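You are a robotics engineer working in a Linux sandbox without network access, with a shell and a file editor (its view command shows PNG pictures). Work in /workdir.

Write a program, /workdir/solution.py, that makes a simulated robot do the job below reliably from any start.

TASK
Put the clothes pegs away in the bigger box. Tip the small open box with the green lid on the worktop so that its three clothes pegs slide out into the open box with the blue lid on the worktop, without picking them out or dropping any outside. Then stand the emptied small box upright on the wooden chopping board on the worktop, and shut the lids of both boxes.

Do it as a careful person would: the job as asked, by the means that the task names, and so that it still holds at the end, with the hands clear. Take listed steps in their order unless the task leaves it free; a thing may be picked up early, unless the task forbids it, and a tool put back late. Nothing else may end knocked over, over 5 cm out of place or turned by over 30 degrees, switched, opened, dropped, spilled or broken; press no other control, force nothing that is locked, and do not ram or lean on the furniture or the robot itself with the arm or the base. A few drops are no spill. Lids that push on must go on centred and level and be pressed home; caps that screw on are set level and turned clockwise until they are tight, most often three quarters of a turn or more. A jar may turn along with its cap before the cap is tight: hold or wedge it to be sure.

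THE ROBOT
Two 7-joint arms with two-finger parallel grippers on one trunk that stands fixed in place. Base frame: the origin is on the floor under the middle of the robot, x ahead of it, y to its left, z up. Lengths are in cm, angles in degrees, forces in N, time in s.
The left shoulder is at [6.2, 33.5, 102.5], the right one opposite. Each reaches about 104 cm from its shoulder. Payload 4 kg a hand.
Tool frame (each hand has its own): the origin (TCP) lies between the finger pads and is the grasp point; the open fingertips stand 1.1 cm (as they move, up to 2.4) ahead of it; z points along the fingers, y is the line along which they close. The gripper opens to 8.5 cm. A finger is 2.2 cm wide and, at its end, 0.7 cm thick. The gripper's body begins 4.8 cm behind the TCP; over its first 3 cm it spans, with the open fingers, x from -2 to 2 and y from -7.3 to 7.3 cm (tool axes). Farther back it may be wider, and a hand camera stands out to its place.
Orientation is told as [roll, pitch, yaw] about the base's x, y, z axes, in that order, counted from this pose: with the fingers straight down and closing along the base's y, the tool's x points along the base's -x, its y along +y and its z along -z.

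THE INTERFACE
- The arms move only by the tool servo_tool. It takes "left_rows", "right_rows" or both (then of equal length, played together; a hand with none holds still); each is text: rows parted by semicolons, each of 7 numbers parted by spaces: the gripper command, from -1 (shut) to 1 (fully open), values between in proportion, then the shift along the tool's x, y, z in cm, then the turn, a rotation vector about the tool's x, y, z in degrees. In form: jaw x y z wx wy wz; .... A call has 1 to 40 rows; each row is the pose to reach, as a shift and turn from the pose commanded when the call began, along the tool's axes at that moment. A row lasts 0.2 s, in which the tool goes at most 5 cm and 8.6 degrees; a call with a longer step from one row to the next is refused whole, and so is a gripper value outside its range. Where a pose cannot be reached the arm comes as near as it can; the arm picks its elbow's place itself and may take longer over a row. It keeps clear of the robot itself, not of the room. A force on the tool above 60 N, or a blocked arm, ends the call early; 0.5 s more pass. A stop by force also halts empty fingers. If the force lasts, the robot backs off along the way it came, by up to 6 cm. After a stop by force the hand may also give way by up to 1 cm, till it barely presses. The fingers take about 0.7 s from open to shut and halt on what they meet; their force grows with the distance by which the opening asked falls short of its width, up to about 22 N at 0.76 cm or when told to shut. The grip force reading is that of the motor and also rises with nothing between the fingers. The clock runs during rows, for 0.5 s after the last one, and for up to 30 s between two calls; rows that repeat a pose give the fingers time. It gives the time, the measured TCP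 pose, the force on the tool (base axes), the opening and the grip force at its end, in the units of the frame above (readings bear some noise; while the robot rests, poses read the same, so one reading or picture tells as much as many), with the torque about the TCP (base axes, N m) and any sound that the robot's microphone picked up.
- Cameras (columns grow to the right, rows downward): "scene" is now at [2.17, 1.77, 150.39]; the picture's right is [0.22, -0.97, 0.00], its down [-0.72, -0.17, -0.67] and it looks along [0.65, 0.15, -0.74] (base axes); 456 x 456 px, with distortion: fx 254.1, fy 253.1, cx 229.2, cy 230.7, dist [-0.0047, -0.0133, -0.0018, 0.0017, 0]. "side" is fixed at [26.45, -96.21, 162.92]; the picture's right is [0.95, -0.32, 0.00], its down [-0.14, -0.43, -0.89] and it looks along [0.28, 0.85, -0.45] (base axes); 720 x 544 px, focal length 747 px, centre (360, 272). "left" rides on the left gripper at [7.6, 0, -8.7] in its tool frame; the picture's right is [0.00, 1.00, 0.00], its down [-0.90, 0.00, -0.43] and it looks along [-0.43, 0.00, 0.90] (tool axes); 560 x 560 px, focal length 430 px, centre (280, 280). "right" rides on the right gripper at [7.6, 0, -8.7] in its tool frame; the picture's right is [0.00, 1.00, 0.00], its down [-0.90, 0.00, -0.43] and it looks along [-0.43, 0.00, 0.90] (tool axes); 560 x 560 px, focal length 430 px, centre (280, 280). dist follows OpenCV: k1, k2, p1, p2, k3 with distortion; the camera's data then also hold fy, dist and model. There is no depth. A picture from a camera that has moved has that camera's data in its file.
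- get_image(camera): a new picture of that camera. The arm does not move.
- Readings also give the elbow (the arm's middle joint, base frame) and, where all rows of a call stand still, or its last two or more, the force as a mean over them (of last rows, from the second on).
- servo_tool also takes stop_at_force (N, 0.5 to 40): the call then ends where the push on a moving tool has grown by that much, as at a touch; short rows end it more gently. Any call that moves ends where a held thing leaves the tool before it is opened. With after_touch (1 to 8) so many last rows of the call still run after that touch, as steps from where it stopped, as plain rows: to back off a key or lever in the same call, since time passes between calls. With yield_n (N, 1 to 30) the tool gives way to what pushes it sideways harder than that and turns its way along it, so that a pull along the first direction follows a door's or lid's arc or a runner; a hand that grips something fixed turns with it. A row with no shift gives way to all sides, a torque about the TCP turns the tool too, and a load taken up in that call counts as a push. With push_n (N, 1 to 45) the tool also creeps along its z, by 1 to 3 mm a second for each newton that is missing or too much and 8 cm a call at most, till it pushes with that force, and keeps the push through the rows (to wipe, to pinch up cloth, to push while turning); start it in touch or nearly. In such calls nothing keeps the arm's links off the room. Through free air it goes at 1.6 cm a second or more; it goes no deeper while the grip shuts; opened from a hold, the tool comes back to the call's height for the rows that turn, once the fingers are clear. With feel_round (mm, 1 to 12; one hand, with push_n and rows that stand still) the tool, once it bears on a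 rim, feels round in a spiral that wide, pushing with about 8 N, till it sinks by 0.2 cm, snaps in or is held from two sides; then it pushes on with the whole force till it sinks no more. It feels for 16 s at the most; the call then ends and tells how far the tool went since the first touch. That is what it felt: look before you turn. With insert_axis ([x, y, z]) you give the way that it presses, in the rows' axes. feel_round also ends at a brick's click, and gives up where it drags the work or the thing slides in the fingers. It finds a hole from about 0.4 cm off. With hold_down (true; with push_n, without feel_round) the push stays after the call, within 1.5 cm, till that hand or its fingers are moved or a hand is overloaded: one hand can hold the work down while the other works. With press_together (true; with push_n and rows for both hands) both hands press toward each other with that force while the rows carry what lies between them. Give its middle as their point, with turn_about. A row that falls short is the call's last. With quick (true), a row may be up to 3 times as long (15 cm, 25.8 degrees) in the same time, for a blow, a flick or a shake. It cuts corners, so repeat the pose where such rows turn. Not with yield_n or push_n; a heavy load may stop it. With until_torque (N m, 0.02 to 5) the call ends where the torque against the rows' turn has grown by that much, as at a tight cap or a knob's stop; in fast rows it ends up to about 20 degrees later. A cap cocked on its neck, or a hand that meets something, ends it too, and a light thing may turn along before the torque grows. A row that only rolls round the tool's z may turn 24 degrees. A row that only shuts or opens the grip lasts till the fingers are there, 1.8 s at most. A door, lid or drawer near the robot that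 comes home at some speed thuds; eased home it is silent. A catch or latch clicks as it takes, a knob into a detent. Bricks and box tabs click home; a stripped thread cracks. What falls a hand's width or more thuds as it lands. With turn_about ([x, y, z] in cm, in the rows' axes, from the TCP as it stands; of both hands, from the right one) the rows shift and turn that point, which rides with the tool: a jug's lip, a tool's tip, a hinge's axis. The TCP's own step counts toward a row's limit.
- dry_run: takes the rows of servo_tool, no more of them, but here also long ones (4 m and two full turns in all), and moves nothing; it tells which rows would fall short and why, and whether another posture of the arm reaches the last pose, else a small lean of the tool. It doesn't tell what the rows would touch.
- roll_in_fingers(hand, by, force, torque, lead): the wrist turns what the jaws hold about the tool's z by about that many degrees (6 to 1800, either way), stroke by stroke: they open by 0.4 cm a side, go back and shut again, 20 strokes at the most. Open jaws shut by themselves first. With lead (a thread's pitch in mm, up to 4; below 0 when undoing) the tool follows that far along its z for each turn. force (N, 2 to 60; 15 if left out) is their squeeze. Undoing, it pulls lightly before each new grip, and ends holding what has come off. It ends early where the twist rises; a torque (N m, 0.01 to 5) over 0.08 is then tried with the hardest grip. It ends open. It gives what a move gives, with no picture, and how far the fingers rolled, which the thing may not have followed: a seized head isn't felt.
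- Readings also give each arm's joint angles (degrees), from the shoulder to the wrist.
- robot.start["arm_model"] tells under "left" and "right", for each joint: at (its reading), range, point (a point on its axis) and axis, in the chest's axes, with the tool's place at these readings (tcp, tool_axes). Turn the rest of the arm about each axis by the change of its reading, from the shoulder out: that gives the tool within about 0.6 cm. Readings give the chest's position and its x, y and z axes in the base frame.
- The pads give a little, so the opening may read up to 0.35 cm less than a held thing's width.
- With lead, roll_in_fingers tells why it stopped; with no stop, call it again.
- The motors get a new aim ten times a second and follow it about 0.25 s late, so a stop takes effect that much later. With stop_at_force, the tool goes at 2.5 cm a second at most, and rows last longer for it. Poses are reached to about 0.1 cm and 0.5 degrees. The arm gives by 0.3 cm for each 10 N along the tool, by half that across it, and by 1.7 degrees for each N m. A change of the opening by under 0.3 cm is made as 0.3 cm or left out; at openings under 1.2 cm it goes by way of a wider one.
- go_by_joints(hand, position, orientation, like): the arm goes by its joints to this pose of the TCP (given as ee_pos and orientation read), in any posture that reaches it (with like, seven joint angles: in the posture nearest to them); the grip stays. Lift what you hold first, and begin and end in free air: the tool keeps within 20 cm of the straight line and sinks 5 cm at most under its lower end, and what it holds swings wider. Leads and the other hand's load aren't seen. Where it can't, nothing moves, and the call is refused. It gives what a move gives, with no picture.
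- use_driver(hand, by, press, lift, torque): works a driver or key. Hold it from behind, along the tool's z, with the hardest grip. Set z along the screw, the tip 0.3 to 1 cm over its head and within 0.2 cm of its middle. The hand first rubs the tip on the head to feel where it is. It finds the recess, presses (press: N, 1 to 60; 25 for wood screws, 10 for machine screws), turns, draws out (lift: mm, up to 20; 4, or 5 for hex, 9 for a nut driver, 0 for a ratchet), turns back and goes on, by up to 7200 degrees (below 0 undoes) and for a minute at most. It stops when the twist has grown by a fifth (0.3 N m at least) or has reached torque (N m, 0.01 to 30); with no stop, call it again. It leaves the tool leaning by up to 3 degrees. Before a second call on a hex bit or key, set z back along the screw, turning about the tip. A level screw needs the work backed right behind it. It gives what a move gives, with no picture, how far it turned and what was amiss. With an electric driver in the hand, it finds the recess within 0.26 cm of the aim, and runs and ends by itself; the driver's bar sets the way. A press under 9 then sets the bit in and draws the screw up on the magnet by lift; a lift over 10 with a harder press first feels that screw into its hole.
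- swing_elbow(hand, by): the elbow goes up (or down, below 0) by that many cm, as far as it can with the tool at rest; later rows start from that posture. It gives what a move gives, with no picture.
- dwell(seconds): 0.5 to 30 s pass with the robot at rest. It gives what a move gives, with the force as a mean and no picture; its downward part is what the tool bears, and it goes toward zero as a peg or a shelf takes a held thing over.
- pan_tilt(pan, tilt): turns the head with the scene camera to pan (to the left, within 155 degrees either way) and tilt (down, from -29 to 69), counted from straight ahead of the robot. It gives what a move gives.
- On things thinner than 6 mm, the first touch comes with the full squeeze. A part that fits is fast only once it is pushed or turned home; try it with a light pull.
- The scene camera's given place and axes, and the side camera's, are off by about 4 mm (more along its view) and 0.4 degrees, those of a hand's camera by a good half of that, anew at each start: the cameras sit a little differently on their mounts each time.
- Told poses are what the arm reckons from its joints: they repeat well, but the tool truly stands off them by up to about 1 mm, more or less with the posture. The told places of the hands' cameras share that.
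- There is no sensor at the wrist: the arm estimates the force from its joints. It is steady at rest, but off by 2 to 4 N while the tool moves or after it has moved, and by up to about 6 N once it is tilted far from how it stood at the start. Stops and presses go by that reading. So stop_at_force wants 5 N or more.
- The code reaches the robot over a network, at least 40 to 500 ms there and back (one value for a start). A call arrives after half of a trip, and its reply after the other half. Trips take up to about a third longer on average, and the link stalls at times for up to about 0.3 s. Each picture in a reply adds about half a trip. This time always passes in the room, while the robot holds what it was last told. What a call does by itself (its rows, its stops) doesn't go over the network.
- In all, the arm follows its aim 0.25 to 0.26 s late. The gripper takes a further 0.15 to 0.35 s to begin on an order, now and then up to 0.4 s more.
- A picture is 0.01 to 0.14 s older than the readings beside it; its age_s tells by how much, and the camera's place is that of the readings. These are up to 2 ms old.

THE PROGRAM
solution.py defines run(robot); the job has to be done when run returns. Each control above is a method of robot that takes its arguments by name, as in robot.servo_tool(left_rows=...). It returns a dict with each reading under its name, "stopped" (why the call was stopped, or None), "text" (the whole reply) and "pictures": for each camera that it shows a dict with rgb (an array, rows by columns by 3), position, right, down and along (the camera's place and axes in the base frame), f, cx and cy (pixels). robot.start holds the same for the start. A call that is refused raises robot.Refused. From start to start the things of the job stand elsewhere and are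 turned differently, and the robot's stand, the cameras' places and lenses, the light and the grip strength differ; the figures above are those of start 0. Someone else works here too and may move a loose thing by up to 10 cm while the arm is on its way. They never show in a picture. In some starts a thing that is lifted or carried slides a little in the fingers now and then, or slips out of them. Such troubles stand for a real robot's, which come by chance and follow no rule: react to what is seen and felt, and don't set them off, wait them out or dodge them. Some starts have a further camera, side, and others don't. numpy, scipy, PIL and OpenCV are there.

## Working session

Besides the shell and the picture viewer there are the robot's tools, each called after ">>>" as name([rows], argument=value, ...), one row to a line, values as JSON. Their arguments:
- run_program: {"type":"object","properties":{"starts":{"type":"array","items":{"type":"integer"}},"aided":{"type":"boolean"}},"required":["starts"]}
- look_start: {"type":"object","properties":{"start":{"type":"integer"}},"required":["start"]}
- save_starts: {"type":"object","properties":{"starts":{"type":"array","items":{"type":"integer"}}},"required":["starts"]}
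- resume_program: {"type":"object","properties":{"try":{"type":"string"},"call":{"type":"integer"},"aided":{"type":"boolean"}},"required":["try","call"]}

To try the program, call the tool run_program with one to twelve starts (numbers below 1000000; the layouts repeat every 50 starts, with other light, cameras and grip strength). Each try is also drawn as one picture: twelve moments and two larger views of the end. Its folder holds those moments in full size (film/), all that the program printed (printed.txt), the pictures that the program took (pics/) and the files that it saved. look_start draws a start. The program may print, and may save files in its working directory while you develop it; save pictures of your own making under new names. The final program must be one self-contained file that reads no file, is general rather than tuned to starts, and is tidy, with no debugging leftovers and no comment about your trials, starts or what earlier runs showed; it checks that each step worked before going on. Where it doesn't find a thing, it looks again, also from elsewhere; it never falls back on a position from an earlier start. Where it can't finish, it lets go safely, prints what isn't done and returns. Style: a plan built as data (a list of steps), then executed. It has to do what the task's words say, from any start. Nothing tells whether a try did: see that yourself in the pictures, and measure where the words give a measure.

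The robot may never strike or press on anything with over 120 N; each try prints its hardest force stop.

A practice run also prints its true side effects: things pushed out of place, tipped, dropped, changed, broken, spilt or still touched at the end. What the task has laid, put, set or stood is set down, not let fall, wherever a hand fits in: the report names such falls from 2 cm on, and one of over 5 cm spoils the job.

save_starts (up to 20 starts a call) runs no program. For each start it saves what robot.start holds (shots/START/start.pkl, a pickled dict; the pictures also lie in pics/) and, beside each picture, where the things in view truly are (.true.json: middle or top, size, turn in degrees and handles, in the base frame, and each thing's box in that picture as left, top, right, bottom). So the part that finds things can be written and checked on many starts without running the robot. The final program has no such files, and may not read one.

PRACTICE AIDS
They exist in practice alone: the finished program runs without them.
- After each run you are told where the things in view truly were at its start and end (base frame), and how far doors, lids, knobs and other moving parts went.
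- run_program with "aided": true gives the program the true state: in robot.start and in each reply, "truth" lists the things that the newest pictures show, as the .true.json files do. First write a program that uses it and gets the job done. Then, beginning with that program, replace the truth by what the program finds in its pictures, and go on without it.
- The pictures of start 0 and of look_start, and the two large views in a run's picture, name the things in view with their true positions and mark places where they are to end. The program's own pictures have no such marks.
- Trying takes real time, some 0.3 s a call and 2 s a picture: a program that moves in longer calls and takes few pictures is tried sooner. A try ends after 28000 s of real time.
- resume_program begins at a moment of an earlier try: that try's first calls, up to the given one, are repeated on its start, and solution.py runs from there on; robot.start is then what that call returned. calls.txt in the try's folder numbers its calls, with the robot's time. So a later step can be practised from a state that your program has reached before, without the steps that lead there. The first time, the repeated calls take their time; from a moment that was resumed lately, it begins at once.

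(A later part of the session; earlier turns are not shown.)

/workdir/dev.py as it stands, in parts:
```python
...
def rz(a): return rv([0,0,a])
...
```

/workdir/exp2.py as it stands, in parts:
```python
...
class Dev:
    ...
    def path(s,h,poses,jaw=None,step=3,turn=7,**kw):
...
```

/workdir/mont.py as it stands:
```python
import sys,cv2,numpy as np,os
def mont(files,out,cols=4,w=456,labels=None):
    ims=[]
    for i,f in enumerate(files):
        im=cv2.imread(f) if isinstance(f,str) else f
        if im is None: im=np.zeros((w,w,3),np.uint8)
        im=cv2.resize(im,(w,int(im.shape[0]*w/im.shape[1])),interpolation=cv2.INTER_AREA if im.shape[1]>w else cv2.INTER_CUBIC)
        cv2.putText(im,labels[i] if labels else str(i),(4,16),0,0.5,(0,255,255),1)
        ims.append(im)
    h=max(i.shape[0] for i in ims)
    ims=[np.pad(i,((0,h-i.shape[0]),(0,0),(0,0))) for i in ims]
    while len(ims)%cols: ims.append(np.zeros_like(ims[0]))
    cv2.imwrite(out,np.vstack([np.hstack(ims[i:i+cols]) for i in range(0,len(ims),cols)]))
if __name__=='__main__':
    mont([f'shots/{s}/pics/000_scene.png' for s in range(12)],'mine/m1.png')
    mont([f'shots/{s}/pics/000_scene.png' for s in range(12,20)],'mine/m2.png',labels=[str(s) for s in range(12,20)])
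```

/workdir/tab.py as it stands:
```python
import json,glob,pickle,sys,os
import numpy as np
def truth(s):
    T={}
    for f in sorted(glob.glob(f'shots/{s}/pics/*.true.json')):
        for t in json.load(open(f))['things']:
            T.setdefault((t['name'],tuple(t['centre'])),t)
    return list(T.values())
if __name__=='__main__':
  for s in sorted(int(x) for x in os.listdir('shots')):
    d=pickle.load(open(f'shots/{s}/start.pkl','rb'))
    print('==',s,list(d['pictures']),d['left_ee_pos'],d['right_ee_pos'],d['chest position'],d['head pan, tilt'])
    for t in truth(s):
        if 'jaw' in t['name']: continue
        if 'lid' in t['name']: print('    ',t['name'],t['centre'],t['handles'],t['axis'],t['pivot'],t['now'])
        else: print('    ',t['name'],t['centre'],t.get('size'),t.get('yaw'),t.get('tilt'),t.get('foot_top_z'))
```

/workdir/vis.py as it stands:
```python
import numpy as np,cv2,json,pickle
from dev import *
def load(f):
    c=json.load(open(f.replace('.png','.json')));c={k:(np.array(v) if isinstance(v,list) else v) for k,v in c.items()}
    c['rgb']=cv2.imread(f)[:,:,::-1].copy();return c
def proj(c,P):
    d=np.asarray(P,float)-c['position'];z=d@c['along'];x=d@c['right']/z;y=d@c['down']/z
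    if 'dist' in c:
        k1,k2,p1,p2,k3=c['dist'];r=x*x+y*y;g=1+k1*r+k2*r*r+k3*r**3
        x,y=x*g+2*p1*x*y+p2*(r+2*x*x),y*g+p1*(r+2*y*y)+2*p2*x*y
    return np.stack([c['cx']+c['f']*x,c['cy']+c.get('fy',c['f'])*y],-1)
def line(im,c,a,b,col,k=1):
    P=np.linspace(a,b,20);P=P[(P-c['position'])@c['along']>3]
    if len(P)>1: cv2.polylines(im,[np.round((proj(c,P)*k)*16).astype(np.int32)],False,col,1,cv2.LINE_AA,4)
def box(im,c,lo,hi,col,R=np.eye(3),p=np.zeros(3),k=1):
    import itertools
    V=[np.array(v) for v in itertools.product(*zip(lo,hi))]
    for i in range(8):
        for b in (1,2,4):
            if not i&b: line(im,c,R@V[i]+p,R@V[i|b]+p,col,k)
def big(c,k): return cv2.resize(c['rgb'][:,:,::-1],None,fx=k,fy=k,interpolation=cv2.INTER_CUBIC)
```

View /workdir/start0/pics/000_scene.png

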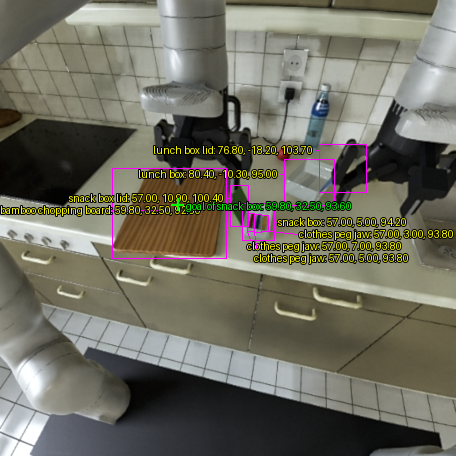

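```bash
cd /workdir && cat exp2.py | head -80; ls runs; python - <<'E'
import pickle
d=pickle.load(open('shots/0/start.pkl','rb'))
print(d.keys()); print(d['arm_model']['right']); print(d['text'][:1500])
E
python - <<'E'
import sys; sys.path.insert(0,'/workdir')
from mont import mont
import os; os.chdir('/workdir')
mont([f'shots/{s}/pics/000_{c}.png' for s in (13,19) for c in ('scene','side','left','right')],'mine/m1.png',cols=4,w=450)
E
```

```text
import numpy as np, json, cv2
from scipy.spatial.transform import Rotation as Rot
R0=np.diag([-1.,1,-1])
np.set_printoptions(precision=2,suppress=True,linewidth=170)
def rv(v): return Rot.from_rotvec(np.radians(v)).as_matrix()
def rx(a): return rv([a,0,0])
def ry(a): return rv([0,a,0])
def rz(a): return rv([0,0,a])
def rpy2R(o): return Rot.from_euler('xyz',o,degrees=True).as_matrix()@R0
def R2rpy(R): return Rot.from_matrix(R@R0).as_euler('xyz',degrees=True).tolist()
def logR(R): return np.degrees(Rot.from_matrix(R).as_rotvec())
class Dev:
    def __init__(s,robot):
        s.r=robot;s.last=robot.start;s.jaw={'left':1,'right':1};s.cmd={}
        for h in s.jaw: s.sync(h)
        s.truth={}
        s.note(s.last)
    def note(s,o):
        if 'time' in o: s.last=o
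        s.img=o
        tr=o.get('truth') or []
        if isinstance(tr,dict): tr=tr.get('things',[])
        s.tr=tr
        for t in tr: s.truth[t['name']]=t
        return o
    def pose(s,h): return np.array(s.last[h+'_ee_pos']),rpy2R(s.last[h+'_orientation'])
    def sync(s,h): s.cmd[h]=s.pose(h)
    def show(s,h,tag=''):
        o=s.last
        print(tag,'t',o['time'],o[h+'_ee_pos'],o[h+'_orientation'],'F',o[h+'_ft_force'],'T',o[h+'_ft_torque'],'w',o[h+'_width'],o[h+'_grip_force'],'q',o[h+'_joint angles'],'el',o[h+'_elbow'],'STOP',o['stopped'],list(o.get('pictures',{})),[l for l in o['text'].split('\n') if not l.startswith(('left_','right_','time','chest','head'))])
    def st(s,*names):
        for t in s.tr:
            if any(t['name']==n for n in names): print('    ',t['name'],t['centre'],t.get('yaw'),t.get('tilt'),t.get('now'))
    def joints(s,h,p,R,like=None):
        kw={} if like is None else {'like':[float(x) for x in like]}
        s.note(s.r.go_by_joints(hand=h,position=[float(x) for x in p],orientation=R2rpy(R),**kw));s.cmd[h]=(np.array(p,float),R)
    def path(s,h,poses,jaw=None,step=3,turn=7,**kw):
        if jaw is not None: s.jaw[h]=jaw
        rows=[];p0,Ra=s.cmd[h]
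        for p,R in poses:
            p=np.array(p,float);w=logR(Ra.T@R)
            n=max(1,int(np.ceil(max(np.linalg.norm(p-p0)/step,np.linalg.norm(w)/turn))))
            rows+=[(p0+(p-p0)*i/n,Ra@rv(w*i/n)) for i in range(1,n+1)]
            p0,Ra=p,R
        for i in range(0,len(rows),40):
            p0,Ra=s.cmd[h]
            txt=';'.join(' '.join(f'{x:.3f}' for x in [s.jaw[h],*(Ra.T@(p-p0)),*logR(Ra.T@R)]) for p,R in rows[i:i+40])
            s.note(s.r.servo_tool(**{h+'_rows':txt},**kw))
            if s.last['stopped']: s.sync(h);return s.last
            s.cmd[h]=rows[i:i+40][-1]
        return s.last
    def go(s,h,p,R=None,**kw): return s.path(h,[(p,s.cmd[h][1] if R is None else R)],**kw)
    def grip(s,h,j): return s.path(h,[s.cmd[h]],jaw=j)
    def pic(s,*cams):
        for c in cams: s.note(s.r.get_image(camera=c))
def close(d,h,name,L,R):
    t=d.truth[name+' lid'];pv=np.array(t['pivot']);yaw=d.truth[name]['yaw']
    u=rz(yaw)@[0,-1,0];z=np.array([0,0,1.])
    tip=lambda a,r,o:pv+r*(u*np.cos(np.radians(a))+z*np.sin(np.radians(a)))+o*(-u*np.sin(np.radians(a))+z*np.cos(np.radians(a)))
    T=lambda p:(p-R[:,2]*2.4,R)
    r=L-1.5
    p=tip(115,r,3)
    d.path(h,[T(p+[0,0,8])],jaw=-1);d.path(h,[T(p)]);d.pic('side');d.show(h)
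    for a0,a1 in ((115,80),(80,40),(40,10)):
        d.path(h,[T(tip(a,r,1.0 if a>40 else 0.6)) for a in np.arange(a0,a1-1,-5)]);d.pic('side');d.show(h,a1);d.st(name,name+' lid')
    for o in (0.8,0.5,0.3,0.1,-0.1,-0.3,-0.5):
        d.path(h,[T(tip(0,r,o))]*3);d.show(h,o);d.pic('scene');d.st(name,name+' lid')
    d.path(h,[T(tip(0,r,8))]);d.pic('side',h);d.st(name,name+' lid')
def run(robot):
    d=Dev(robot);h='right'
    S=np.array(d.truth['snack box']['centre']);L=np.array(d.truth['lunch box']['centre']);B=np.array(d.truth['bamboo chopping board']['centre'])
    d.go('left',[25,55,124])
    Rg=ry(-70)@rz(180)@R0
    g=np.array([-2.8,0,0.1])
    p=S+g
    d.joints(h,p-Rg[:,2]*8+[0,0,3],Rg,[60,44,-22,117,-79,-82,24])
    d.pic(h);d.st('snack box','clothes peg');t=d.truth['snack box'];Y=rz(t['yaw']);p=np.array(t['centre'])+Y@g
    d.go(h,p-Y@Rg[:,2]*6,Y@Rg)
    d.go(h,p,step=1);d.show(h)
    d.grip(h,-1);d.show(h)
003_start1
004_start9
005_start9
006_start9
007_start0
008_start6
009_start1
010_start1
dict_keys(['stopped', 'text', 'time', 'left_ee_pos', 'left_orientation', 'left_ft_force', 'left_ft_torque', 'left_width', 'left_grip_force', 'left_joint angles', 'left_elbow', 'right_ee_pos', 'right_orientation', 'right_ft_force', 'right_ft_torque', 'right_width', 'right_grip_force', 'right_joint angles', 'right_elbow', 'chest position', 'chest axes', 'head pan, tilt', 'pictures', 'arm_model'])
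{'at': [30.28, 7.82, -4.31, 61.99, 0.62, 110.23, 145.66], 'range': [[-175.0, 175.0], [-126.0, 126.0], [-175.0, 175.0], [2.0, 145.0], [-175.0, 175.0], [-117.0, 117.0], [-175.0, 175.0]], 'point': [[6.0, -33.0, -12.84], [6.27, -33.46, 0.0], [9.07, -32.57, 20.84], [11.18, -30.6, 41.69], [26.97, -19.05, 48.9], [35.17, -13.42, 52.56], [35.15, -13.41, 35.81]], 'axis': [[0.0, 0.0, 1.0], [-0.5042, 0.8636, 0.0], [-0.1176, -0.0686, -0.9907], [-0.567, 0.8236, 0.0102], [-0.775, -0.5292, -0.3455], [-0.564, 0.8258, 0.0002], [0.0004, 0.0001, 1.0]], 'slides': [False, False, False, False, False, False, False], 'tcp': [35.15, -13.41, 21.61], 'tool_axes': [[-1.0, 0.0002, 0.0004], [0.0002, 1.0, -0.0001], [-0.0004, -0.0001, -1.0]]}
time: 0.0
left_ee_pos: [35.25, 13.07, 124.13]
left_orientation: [0.0, -0.1, -0.1]
left_ft_force: [0.0, 0.0, 0.0]
left_ft_torque: [0.0, 0.0, 0.0]
left_width: 8.5
left_grip_force: 0.0
left_joint angles: [26.4, 8.4, -9.9, 61.4, 1.6, 110.3, 144.4]
left_elbow: [11.69, 30.8, 144.09]
right_ee_pos: [35.13, -13.4, 124.07]
right_orientation: [0.0, 0.0, 0.0]
right_ft_force: [0.0, 0.0, 0.0]
right_ft_torque: [0.0, 0.0, 0.0]
right_width: 8.5
right_grip_force: 0.0
right_joint angles: [30.3, 7.8, -4.3, 62.0, 0.6, 110.2, 145.7]
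right_elbow: [11.2, -30.61, 144.2]
chest position: [-0.0, -0.0, 102.49]
chest axes: [[1.0, 0.0, 0.0], [0.0, 1.0, 0.0], [0.0, 0.0, 1.0]]
head pan, tilt: [12.9, 47.9]
```

View /workdir/mine/m1.png

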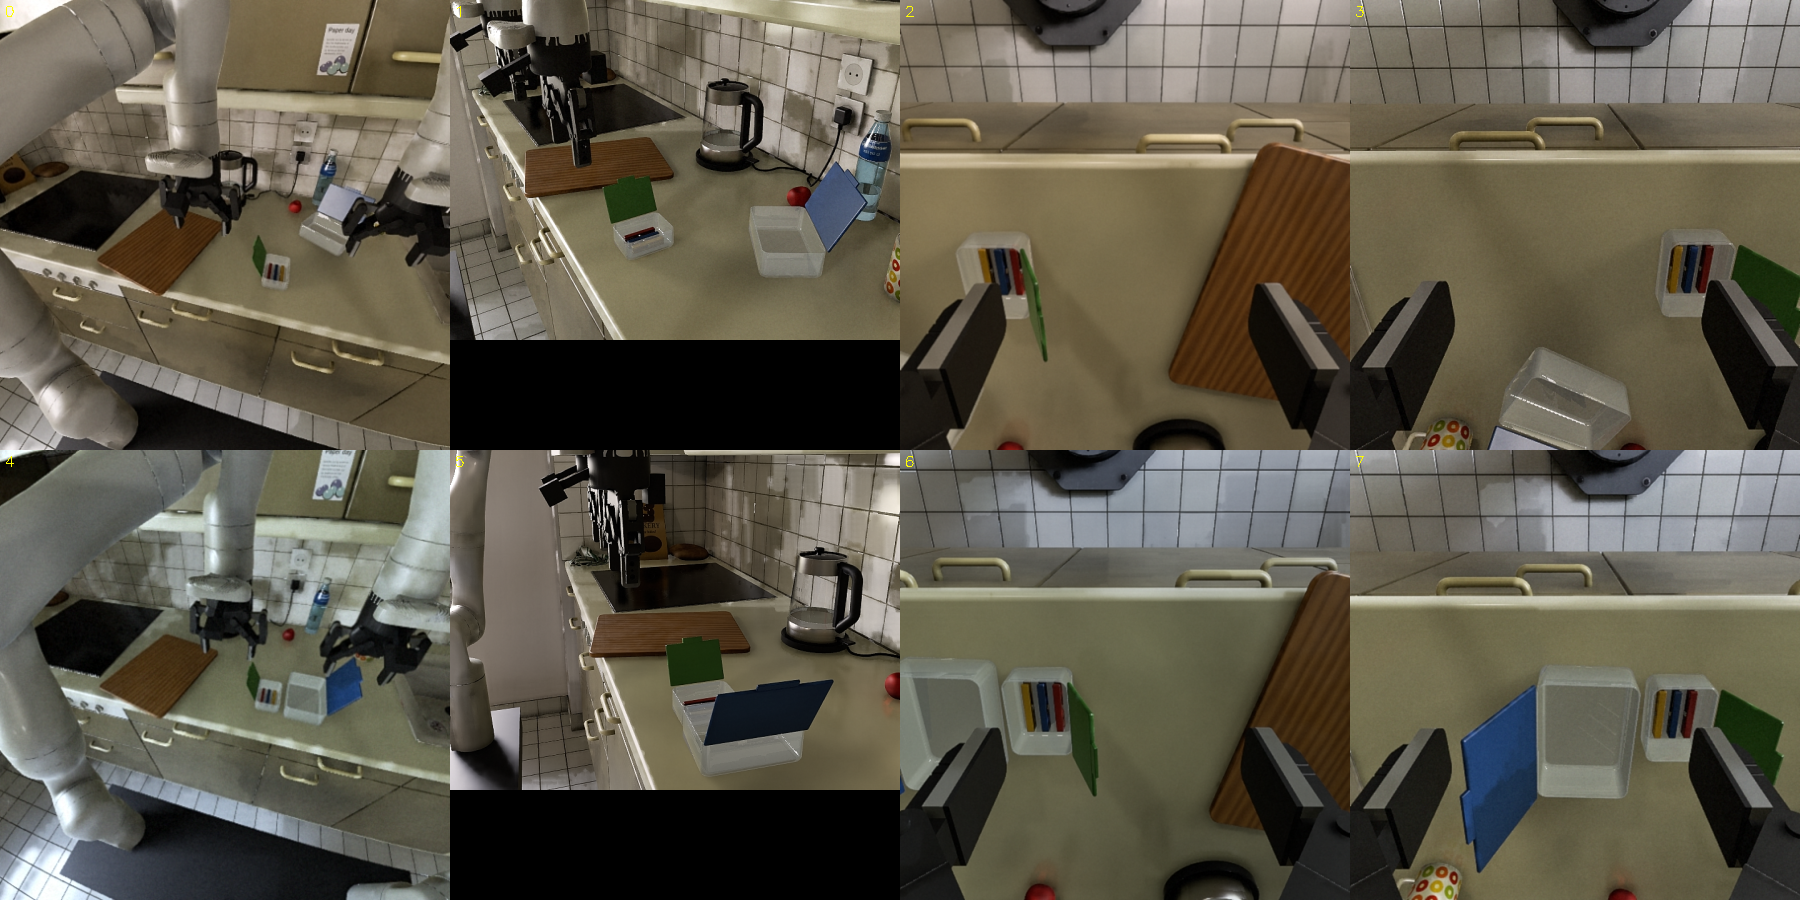

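```bash
cd /workdir && cat > cal.py <<'E'
from vis import *
from tab import truth
from mont import mont
# rectify lids (inner face plane) averaged over views, to read the outline
def rect(c,O,ex,ey,xs,ys):
    X,Y=np.meshgrid(xs,ys);P=O+X[...,None]*ex+Y[...,None]*ey
    uv=proj(c,P).astype(np.float32)
    ok=(uv>0).all(-1)&(uv[...,0]<c['rgb'].shape[1]-1)&(uv[...,1]<c['rgb'].shape[0]-1)
    return cv2.remap(c['rgb'],uv[...,0],uv[...,1],cv2.INTER_CUBIC),ok
ims=[];lab=[]
for name,W,H,L in (('snack box',8,4.5,11),('lunch box',12,6,17)):
  out=[]
  for s in range(40):
    T={t['name']:t for t in truth(s)};t=T[name];R=rz(t['yaw'])
    O=np.array([*t['centre'][:2],92])+R@[0,W/2,H+0.2];d=R@[0,np.sin(np.radians(25)),np.cos(np.radians(25))]
    for cam in ('left','right','side'):
        c=load(f'shots/{s}/pics/000_{cam}.png');v=c['position']-O-d*W/2;dist=np.linalg.norm(v)
        cs=abs(v@np.cross(R[:,0],d))/dist
        im,ok=rect(c,O,R[:,0],d,np.linspace(-L/2-2,L/2+2,600),np.linspace(W+2,-2,int(600*(W+4)/(L+4))))
        if ok.mean()>0.99: out.append((cs*c['f']/dist,s,cam,im))
  out.sort(key=lambda o:-o[0])
  for o in out[:3]:
    im=o[3][:,:,::-1].copy();k=600/(L+4)
    for x in (-L/2,L/2): cv2.line(im,(int((x+L/2+2)*k),0),(int((x+L/2+2)*k),999),(0,0,255),1)
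    for y in (0,W): cv2.line(im,(0,int((W+2-y)*k)),(999,int((W+2-y)*k)),(0,0,255),1)
    ims.append(im);lab.append(f'{o[1]} {o[2]} {o[0]:.1f}')
mont(ims,'mine/m1.png',3,600,lab)
E
python cal.py; ls runs/*/pics | grep -c png; ls runs/005*/pics runs/010*/pics | grep png | tr '\n' ' '
```

```text
188
004_right.png 006_right.png 008_right.png 010_right.png 012_right.png 014_right.png 017_right.png 000_left.png 000_right.png 000_scene.png 000_side.png 004_right.png 005_scene.png 009_scene.png 011_scene.png 013_scene.png 015_scene.png 019_right.png 020_scene.png 024_scene.png 026_scene.png 028_scene.png 030_scene.png 033_right.png 034_scene.png 039_scene.png 041_scene.png 043_scene.png 045_scene.png 049_right.png 050_scene.png 055_scene.png 057_scene.png 059_scene.png 061_scene.png 
```

View /workdir/mine/m1.png

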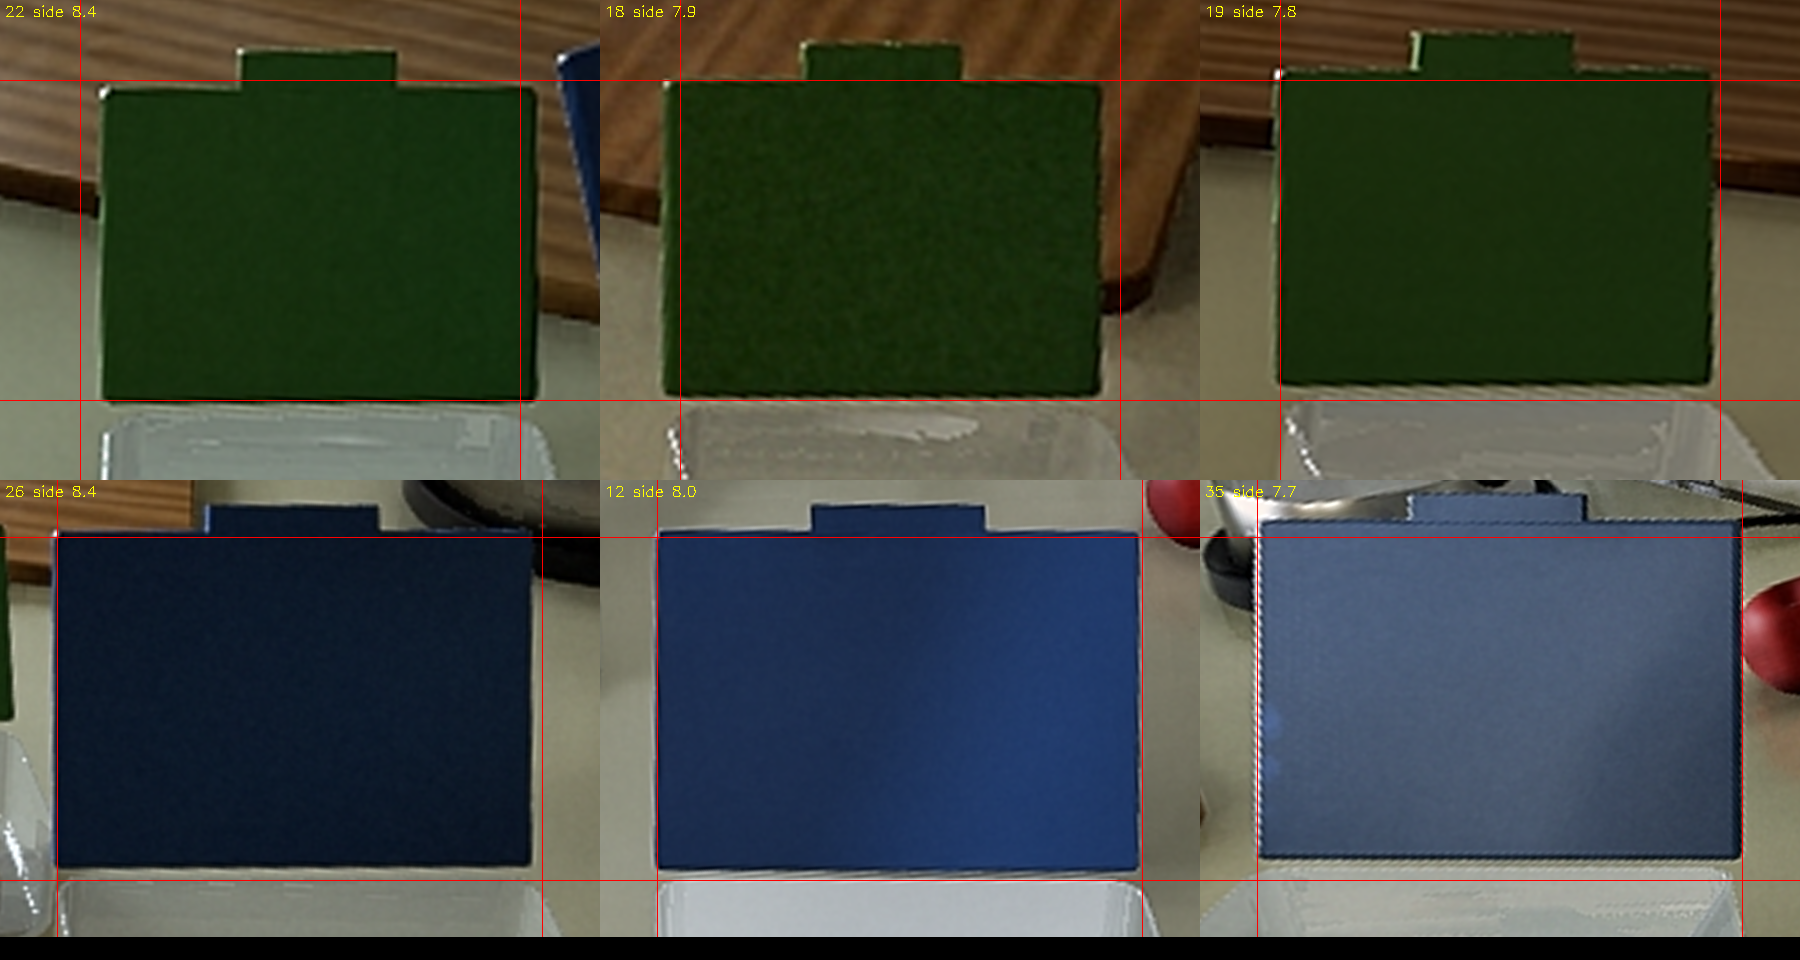

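```bash
mkdir -p /workdir/src && cd /workdir && cat > src/a_base.py <<'E'
"""Tip the clothes pegs into the lunch box, stand the small box on the board, shut both lids.

Lengths are in cm and angles in degrees. Poses are 4 x 4 matrices in the robot's base frame.
A box's frame lies at the middle of its underside, x along its length and y toward its hinge.
"""
import itertools
import math
from dataclasses import dataclass, replace

import cv2
import numpy as np
from scipy.ndimage import map_coordinates
from scipy.optimize import least_squares
from scipy.spatial.transform import Rotation

HANDS = ('right', 'left')
WORKTOP = 92.0
BOARD_SIZE = np.array([40.0, 30.0, 1.3])
BOARD_TOP = WORKTOP + BOARD_SIZE[2]
LID_OPEN = 115.0
LID_THICKNESS = 0.4
OPEN, SHUT = 1.0, -1.0


class Setback(Exception):
    """A step did not work out; it may be tried again after a new look."""


# ---------------------------------------------------------------- geometry

def shift(x=0.0, y=0.0, z=0.0):
    pose = np.eye(4)
    pose[:3, 3] = x, y, z
    return pose


def turn(axis, angle):
    """A turn about the x, y or z axis."""
    i, j = {'x': (1, 2), 'y': (2, 0), 'z': (0, 1)}[axis]
    pose = np.eye(4)
    pose[i, i] = pose[j, j] = math.cos(math.radians(angle))
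    pose[j, i] = math.sin(math.radians(angle))
    pose[i, j] = -pose[j, i]
    return pose


def inverse(pose):
    return np.linalg.inv(pose)


def place(pose, points):
    return np.asarray(points, float) @ pose[:3, :3].T + pose[:3, 3]


def rotation_vector(pose):
    return np.degrees(cv2.Rodrigues(np.ascontiguousarray(pose[:3, :3]))[0].ravel())


def from_vectors(position, rotation=(0.0, 0.0, 0.0)):
    pose = shift(*position)
    pose[:3, :3] = cv2.Rodrigues(np.radians(np.asarray(rotation, float)))[0]
    return pose


def gap(a, b):
    """The distance and the angle between two poses."""
    step = inverse(a) @ b
    return np.linalg.norm(step[:3, 3]), np.linalg.norm(rotation_vector(step))


def heading(pose):
    return math.degrees(math.atan2(pose[1, 0], pose[0, 0]))


def wrap(angle):
    return (angle + 180.0) % 360.0 - 180.0


def ramp(value, low, high):
    return np.clip((value - low) / (high - low), 0.0, 1.0)


def grid(*axes):
    return np.stack(np.meshgrid(*axes, indexing='ij'), -1).reshape(-1, len(axes)).astype(float)


def block_distance(points, half):
    """Signed distance from a block of these half sizes around the origin."""
    over = np.abs(points) - half
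    return np.sqrt((np.maximum(over, 0.0) ** 2).sum(-1)) + np.minimum(over.max(-1), 0.0)


def between(poses, step=3.0, swing=7.0):
    """The poses, with more between them so that no step is longer than these limits."""
    dense = [poses[0]]
    for a, b in zip(poses, poses[1:]):
        move = inverse(a) @ b
        along, about = move[:3, 3], rotation_vector(move)
        count = max(1, math.ceil(max(np.linalg.norm(along) / step, np.linalg.norm(about) / swing)))
        dense += [a @ from_vectors(along * i / count, about * i / count) for i in range(1, count + 1)]
    return dense


# ---------------------------------------------------------------- the things of the job

@dataclass(frozen=True)
class Box:
    name: str
    colour: str
    length: float
    width: float
    height: float
    pose: np.ndarray = None
    lid: float = LID_OPEN

    @property
    def position(self):
        return self.pose[:3, 3]

    def hinge(self, angle=None):
        """The lid's frame in the box's: x along the hinge, y across the lid, z out of its top."""
        angle = self.lid if angle is None else angle
        return shift(0, self.width / 2, self.height + 0.2) @ turn('z', 180) @ turn('x', angle)

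    def lid_outline(self):
        x, y, tab = self.length / 2 - 0.1, self.width - 0.1, 0.18 * self.length
        return np.array([(-x, 0.1), (x, 0.1), (x, y), (tab, y), (tab, y + 1.0),
                         (-tab, y + 1.0), (-tab, y), (-x, y)])

    def lid_points(self):
        return grid(np.linspace(-0.44, 0.44, 7) * self.length, np.linspace(0.09, 0.91, 5) * self.width, [0])

    def side_distance(self, points):
        """Signed distance from the box's outline seen from above, for points in its frame."""
        return block_distance(points[..., :2], np.array([self.length, self.width]) / 2 - 1.2) - 1.2

    def body_distance(self, points):
        local = place(inverse(self.pose), points)
        side, z = self.side_distance(local), local[..., 2]
        wall = np.hypot(np.maximum(np.abs(side + 0.15) - 0.15, 0), np.maximum(z - self.height, 0))
        return np.minimum(wall, np.hypot(np.maximum(side, 0), np.maximum(z - 0.3, 0)))

    def lid_distance(self, points):
        local = place(inverse(self.pose @ self.hinge() @ shift(y=self.width / 2)), points)
        plate = block_distance(local, np.array([self.length, self.width, LID_THICKNESS]) / 2)
        tab = block_distance(local, np.array([0.18 * self.length, self.width / 2 + 0.9, LID_THICKNESS / 2]))
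        return np.minimum(plate, tab)

    def distance(self, points):
        return np.minimum(self.body_distance(points), self.lid_distance(points))


SMALL_BOX = Box('small box', 'green', 11.0, 8.0, 4.5)
LUNCH_BOX = Box('lunch box', 'blue', 17.0, 12.0, 6.0)


E
cat > src/b_vision.py <<'E'
# ---------------------------------------------------------------- seeing

class View:
    """A picture with its camera, and how much each pixel looks like each thing."""

    def __init__(self, picture, sideways=0.0):
        self.axes = np.array([picture['right'], picture['down'], picture['along']], float)
        self.origin = np.array(picture['position'], float) + sideways * self.axes[0]
        self.focal = np.array([picture['f'], picture.get('fy', picture['f'])], float)
        self.centre = np.array([picture['cx'], picture['cy']], float) - 0.5
        self.dist = picture.get('dist')
        self.rgb = np.asarray(picture['rgb'], np.float32)
        self.size = np.array(self.rgb.shape[1::-1])
        log = np.log(cv2.GaussianBlur(self.rgb, (0, 0), 0.8) + 6.0)
        red, blue = log[..., 0] - log[..., 1], log[..., 2] - log[..., 1]
        self.light = log.mean(-1)
        self.warm = ramp(red - blue, 0.05, 0.2)
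        self.colour = {
            'green': np.minimum(ramp(-red, 0.06, 0.18), ramp(-blue, 0.22, 0.42)),
            'blue': ramp(blue - red, 0.08, 0.28) * ramp(blue, -0.05, 0.05),
            'wood': np.minimum(ramp(red, 0.13, 0.24), ramp(-blue, 0.15, 0.35)) * ramp(-red, -0.95, -0.75),
        }

    def project(self, points):
        """The pixels of points, and whether each lies in the picture."""
        local = (points - self.origin) @ self.axes.T
        flat = local[..., :2] / np.maximum(local[..., 2:], 0.1)
        inside = (local[..., 2] > 1.0) & (np.abs(flat).max(-1) < 1.3)
        if self.dist is not None:
            k1, k2, p1, p2, k3 = self.dist
            x, y = np.moveaxis(np.clip(flat, -1.3, 1.3), -1, 0)
            r = x * x + y * y
            gain = 1 + r * (k1 + r * (k2 + r * k3))
            flat = np.stack([x * gain + 2 * p1 * x * y + p2 * (r + 2 * x * x),
                             y * gain + 2 * p2 * x * y + p1 * (r + 2 * y * y)], -1)
        pixels = flat * self.focal + self.centre
        return pixels, inside & (pixels >= 0).all(-1) & (pixels <= self.size - 1).all(-1)

    def read(self, image, points):
        """An image's values at points in the room (0 out of view), and which are in view."""
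        pixels, inside = self.project(points)
        index = np.rint(pixels * inside[..., None]).astype(int)
        return image[index[..., 1], index[..., 0]] * inside, inside

    def evidence(self, colour):
        """1 on the colour, -1 on the worktop, near 0 on greys: glare, or the robot in front."""
        match = self.colour[colour]
        return match - (1 - match) * (0.2 + 0.8 * self.warm)


def sample(image, pixels):
    return map_coordinates(image, [pixels[..., 1], pixels[..., 0]], order=1, mode='nearest')


def plate_scores(views, colour, points, normal, spots):
    """How well a flat patch of this colour fits the views when stood at each (x, y, z, yaw)."""
    cos, sin = np.cos(np.radians(spots[:, 3:])), np.sin(np.radians(spots[:, 3:]))

    def turned(p):
        return np.stack([cos * p[:, 0] - sin * p[:, 1], sin * p[:, 0] + cos * p[:, 1], 0 * cos + p[:, 2]], -1)

    world, normals = turned(points) + spots[:, None, :3], turned(normal[None])[:, 0]
    score = 0.0
    for view in views:
        ray = world.mean(1) - view.origin
        facing = np.abs((ray * normals).sum(1)) / np.linalg.norm(ray, axis=1)
        score = score + (facing + 0.05) * view.read(view.evidence(colour), world)[0].mean(1)
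    return score


def best_spot(score, spots, step, swing, keep=6):
    """The spot that scores best, climbing in ever finer steps from the best few."""
    around = grid([-1, 0, 1], [-1, 0, 1], [0], [-1, 0, 1]) * [step, step, 0, swing]
    values = score(spots)
    spots = spots[np.argsort(-values)[:keep]]
    for scale in (0.6, 0.6, 0.4, 0.4, 0.25, 0.25, 0.12, 0.12):
        trials = spots[:, None] + around * scale
        values = score(trials.reshape(-1, 4)).reshape(len(spots), -1)
        spots, values = trials[np.arange(len(spots)), values.argmax(1)], values.max(1)
    return spots[values.argmax()], values.max()


def spot_pose(spot):
    return shift(*spot[:3]) @ turn('z', spot[3])


def coverage(views, colour, points):
    """The largest share of these points that one of the views shows in this colour."""
    return max(view.read(view.colour[colour], points)[0].mean() for view in views)


def lid_edges(view, box, reach):
    """Points of the lid's outline (lid frame), with the pixels and normals of the edges seen there."""
    lid = box.pose @ box.hinge()
    eye = place(inverse(lid), view.origin)
    corners = box.lid_outline()
    points, ahead = [], []
    for a, b in zip(corners, np.roll(corners, -1, 0)):
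        length = np.linalg.norm(b - a)
        along = (b - a) / length
        shows_rim = (eye[:2] - a) @ [along[1], -along[0]] > 0
        face = np.sign(eye[2]) * LID_THICKNESS / 2 * (-1 if shows_rim else 1)
        for distance in np.arange(0.5, length - 0.4, 0.4):
            points.append([*(a + along * distance), face])
            ahead.append([*along, 0])
    points = np.array(points)
    pixels, inside = view.project(place(lid, points))
    tangent = view.project(place(lid, points + 0.1 * np.array(ahead)))[0] - pixels
    normals = np.sign(eye[2]) * tangent[:, ::-1] * [-1, 1] / (np.linalg.norm(tangent, axis=1)[:, None] + 1e-9)
    span = max(3.0, reach * view.focal[0] / np.linalg.norm(eye))
    offsets = np.arange(-span - 2, span + 2.01, 0.5)
    lines = pixels[:, None] + offsets[:, None] * normals[:, None]
    match = sample(view.colour[box.colour], lines)
    index = np.cumsum(match - 0.5, 1).argmax(1)
    found = pixels + offsets[index, None] * normals
    across = found[:, None] + np.arange(-3.25, 3.3, 0.5)[:, None] * normals[:, None]
    match = sample(view.colour[box.colour], across)
    colours = np.stack([sample(view.rgb[..., c], across) for c in range(3)], -1)
    contrast = colours[:, :2].mean(1) - colours[:, -2:].mean(1)
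    share = ((colours - colours[:, -2:].mean(1)[:, None]) * contrast[:, None]).sum(-1)
    share = np.clip(share / ((contrast ** 2).sum(-1)[:, None] + 1e-9), 0, 1)
    found += (0.5 * share.sum(1) - 3.5)[:, None] * normals
    good = (inside & (np.abs(offsets[index]) <= span) & (match[:, 2] > 0.5) & (match[:, -2] < 0.5)
            & (found > 4).all(1) & (found < view.size - 5).all(1))
    return points[good], found[good], normals[good]


def fit_lid(views, box, moved, spreads, reaches=(1.5, 0.8, 0.4)):
    """Lay the lid's outline on its edges in the views.

    moved(values) gives the box changed by values of about the size of spreads. Each view may be
    a little out of line. Returns the box and the number of edge points that agree with it.
    """
    count = len(spreads)
    slack = [view.focal[0] * (0.004 + 0.25 / np.linalg.norm(view.origin - box.position)) for view in views]
    scale = np.r_[spreads, np.repeat(slack, 2)]
    values = np.zeros(len(scale))
    for reach in reaches:
        edges = [lid_edges(view, moved(values[:count] * scale[:count]), reach) for view in views]

        def errors(trial):
            sized = trial * scale
            changed = moved(sized[:count])
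            lid = changed.pose @ changed.hinge()
            return np.concatenate([
                ((view.project(place(lid, points))[0] + offset - found) * normals).sum(1)
                for view, offset, (points, found, normals) in zip(views, sized[count:].reshape(-1, 2), edges)])

        def softened(trial):
            error = errors(trial)
            return np.r_[np.sign(error) * np.sqrt(np.log1p(error ** 2)), trial]

        values = least_squares(softened, values, max_nfev=25).x
    return moved(values[:count] * scale[:count]), int((np.abs(errors(values)) < 1.5).sum())


def fit_standing(views, box, lid_spread=1.0):
    def moved(v):
        return replace(box, pose=shift(*v[:3]) @ box.pose @ turn('z', v[3]), lid=box.lid + v[4])
    return fit_lid(views, box, moved, [3.0, 3.0, 0.15, 15.0, lid_spread])


def find_box(views, box, level, angles=(LID_OPEN,), near=None):
    """The box standing at this level, by its lid; None if the views do not show it well."""
    if near is None:
        spots = grid(np.arange(32, 95, 2.5), np.arange(-60, 65, 2.5), [level], np.arange(0, 360, 20))
    else:
        x, y = near[:2, 3]
        offsets = np.arange(-12, 13, 2)
        spots = grid(x + offsets, y + offsets, [level], heading(near) + np.arange(-45, 46, 15))
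    found = []
    for angle in angles:
        hinge = box.hinge(angle)
        points = place(hinge, box.lid_points())

        def score(trials, subset=slice(None)):
            return plate_scores(views, box.colour, points[subset], hinge[:3, 2], trials)

        likely = spots[np.argsort(-score(spots, [6, 8, 17, 26, 28]))[:2000]]
        found.append((*best_spot(score, likely, 2.5, 20.0), angle))
    spot, value, angle = max(found, key=lambda f: f[1])
    rough = replace(box, pose=spot_pose(spot), lid=angle)
    box, support = fit_standing(views, rough, 1.0 if len(angles) == 1 else 10.0)
    shown = coverage(views, box.colour, place(box.pose @ box.hinge(), box.lid_points()))
    if value < 0.15 or support < 30 or shown < 0.6:
        return None
    return replace(box, pose=shift(z=level - box.position[2]) @ box.pose)


def find_board(views):
    points = grid(np.linspace(-0.48, 0.48, 13) * BOARD_SIZE[0], np.linspace(-0.48, 0.48, 10) * BOARD_SIZE[1], [0])
    points[:, 2] = BOARD_SIZE[2]
    spots = grid(np.arange(35, 90, 5), np.arange(-60, 70, 5), [WORKTOP], np.arange(0, 180, 15))
    spot, _ = best_spot(lambda s: plate_scores(views, 'wood', points, np.eye(3)[2], s), spots, 5.0, 15.0)
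    pose = spot_pose(spot)
    return pose if coverage(views, 'wood', place(pose, points)) > 0.55 else None


E
cat > build.sh <<'E'
cd /workdir && cat src/[a-z]_*.py > prog.py
E
sh build.sh
cat > tv.py <<'E'
import sys,pickle,time
from prog import *
from tab import truth
cams=sys.argv[1].split(',')
E=[]
for s in range(40):
    d=pickle.load(open(f'shots/{s}/start.pkl','rb'));T={t['name']:t for t in truth(s)}
    V=[View(d['pictures'][c]) for c in cams];row=[];t0=time.time()
    for k,n in ((SMALL_BOX,'snack box'),(LUNCH_BOX,'lunch box')):
        b=find_box(V,k,92);t=T[n]
        row+=[*(b.position[:2]-t['centre'][:2]),wrap(heading(b.pose)-t['yaw'])] if b else [np.nan]*3
    b=find_board(V);t=T['bamboo chopping board']
    row+=[*(b[:2,3]-t['centre'][:2]),wrap(2*(heading(b)-t['yaw']))/2] if b is not None else [np.nan]*3
    E.append(row);r=np.abs(row)
    if not (r<[.6,.6,3,.8,.8,3,1.5,1.5,5]).all(): print(s,np.round(row,1))
E=np.array(E);print('median',np.nanmedian(E,0).round(2),'\nmad',np.nanmedian(abs(E),0).round(2),time.time()-t0)
E
python tv.py scene,left,right,side; python tv.py scene,left,right
```

```text
6 [-0.000e+00 -3.000e-01 -1.000e-01  3.300e+00 -2.410e+01  1.102e+02
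 -7.000e-01  2.000e-01  0.000e+00]
11 [ 0.2 -0.2  0.   nan  nan  nan -0.5 -0.2  1.3]
13 [-0.2 -0.2  0.8  nan  nan  nan -0.5 -0.3  1. ]
17 [ 0.3  0.2  0.2  0.2  1.2  2.7 -0.6 -1.  -0.1]
23 [ 0.6  0.4  0.4  nan  nan  nan -0.   0.5  0.2]
28 [-0.   0.1  0.2  nan  nan  nan -0.9  0.2  0.8]
29 [ 0.3  0.   0.1  1.6  1.2 -0.5 -1.2 -0.8  0. ]
35 [ 0.7  0.2 -0.2  0.4 -1.2 -0.   0.2  2.  -1.5]
39 [ 0.2 -0.   0.2  0.4 -1.6  0.6 -1.2 -0.3  0. ]
median [ 0.2   0.01  0.03  0.12 -0.11  0.01 -0.35 -0.27  0.1 ] 
mad [0.23 0.13 0.21 0.21 0.23 0.37 0.4  0.42 0.83] 0.8797037601470947
0 [ 0.3  0.2  0.3  nan  nan  nan -0.4  0.2  0.8]
6 [ 2.000e-01  1.000e-01  0.000e+00  3.300e+00 -2.410e+01  1.102e+02
 -1.300e+00  2.000e-01 -8.000e-01]
13 [-0.   0.2  0.9  nan  nan  nan  0.1 -0.9 -0.8]
14 [ 0.4  0.2  0.2  0.3  0.3 -0.5 -2.6 -0.1 -1.8]
19 [ 0.1 -0.   0.1  0.2 -0.1 -0.1 -3.6 -0.4  1. ]
20 [ 0.1  0.   0.   nan  nan  nan  0.1 -0.4  0.8]
21 [ 0.3  0.   0.2 -1.  -0.5 -0.1 -0.1 -0.2 -0.2]
23 [ 0.6  0.3  0.3  nan  nan  nan -0.5  0.1 -0.1]
25 [ 0.3  0.1  0.2  nan  nan  nan -0.6 -0.4  1.8]
26 [ nan  nan  nan -0.1  0.2  0.6 -3.2  0.   1.1]
28 [-0.1  0.   0.1  nan  nan  nan -0.4  0.2  0.2]
30 [ 0.2  0.1 -0.   nan  nan  nan -2.9 -0.1 -0.8]
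34 [ 0.2 -0.1  0.   nan  nan  nan -0.7  0.4  2.6]
35 [ 0.6  0.1 -0.2  0.5 -1.2 -0.   0.4  1.8 -1.3]
36 [ 0.1 -0.   0.2  0.9 -0.5 -0.  -1.1 -0.4 -0.2]
38 [ 0.5  0.  -0.1  1.2 -0.2 -0.4 -0.4  0.5  0.2]
39 [ 0.3 -0.1  0.1  nan  nan  nan -0.9 -0.5  2.6]
median [ 0.22  0.06  0.04  0.2  -0.09 -0.07 -0.45 -0.38  0.38] 
mad [0.22 0.1  0.19 0.3  0.24 0.24 0.5  0.43 0.8 ] 0.70465087890625
```

```bash
cd /workdir && cat > ov.py <<'E'
import cv2,numpy as np
from prog import *
from mont import mont
def draw(view,boxes,centre,half=16,size=300,colour=None):
    im=view.rgb[:,:,::-1].clip(0,255).astype(np.uint8).copy()
    if colour: im=np.repeat(((view.evidence(colour)+1)*127).astype(np.uint8)[...,None],3,2)
    c,_=view.project(np.array([centre],float));c=c[0];r=half*view.focal[0]/np.linalg.norm(view.origin-centre)
    k=size/2/r;M=np.array([[k,0,size/2-k*c[0]],[0,k,size/2-k*c[1]]])
    im=cv2.warpAffine(im,M,(size,size),flags=cv2.INTER_CUBIC)
    for b,col in boxes:
        if b is None: continue
        o=b.lid_outline();L,W=b.length/2,b.width/2
        for P in (place(b.pose@b.hinge(),np.c_[o,0*o[:,0]]),place(b.pose,[(-L,-W,b.height),(L,-W,b.height),(L,W,b.height),(-L,W,b.height)])):
            px=view.project(P)[0]*k+M[:,2]
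            cv2.polylines(im,[np.round(px*16).astype(np.int32)],True,col,1,cv2.LINE_AA,4)
    return im
if __name__=='__main__':
    import sys,pickle
    from tab import truth
    ims=[];lab=[]
    for s in map(int,sys.argv[1:]):
        d=pickle.load(open(f'shots/{s}/start.pkl','rb'));T={t['name']:t for t in truth(s)};t=T['lunch box']
        V=[View(d['pictures'][c]) for c in ('scene','right','side')]
        b=find_box(V,LUNCH_BOX,92);tb=replace(LUNCH_BOX,pose=spot_pose([*t['centre'][:2],92,t['yaw']]))
        for v in V:
            ims+=[draw(v,[(b,(0,0,255))],tb.position+[0,0,6],20,280),draw(v,[(tb,(0,255,0))],tb.position+[0,0,6],20,280,'blue')];lab+=[str(s)]*2
    mont(ims,'mine/m1.png',6,280,lab)
E
python ov.py 6 11 13 23 28
```

```text
(no output)
```

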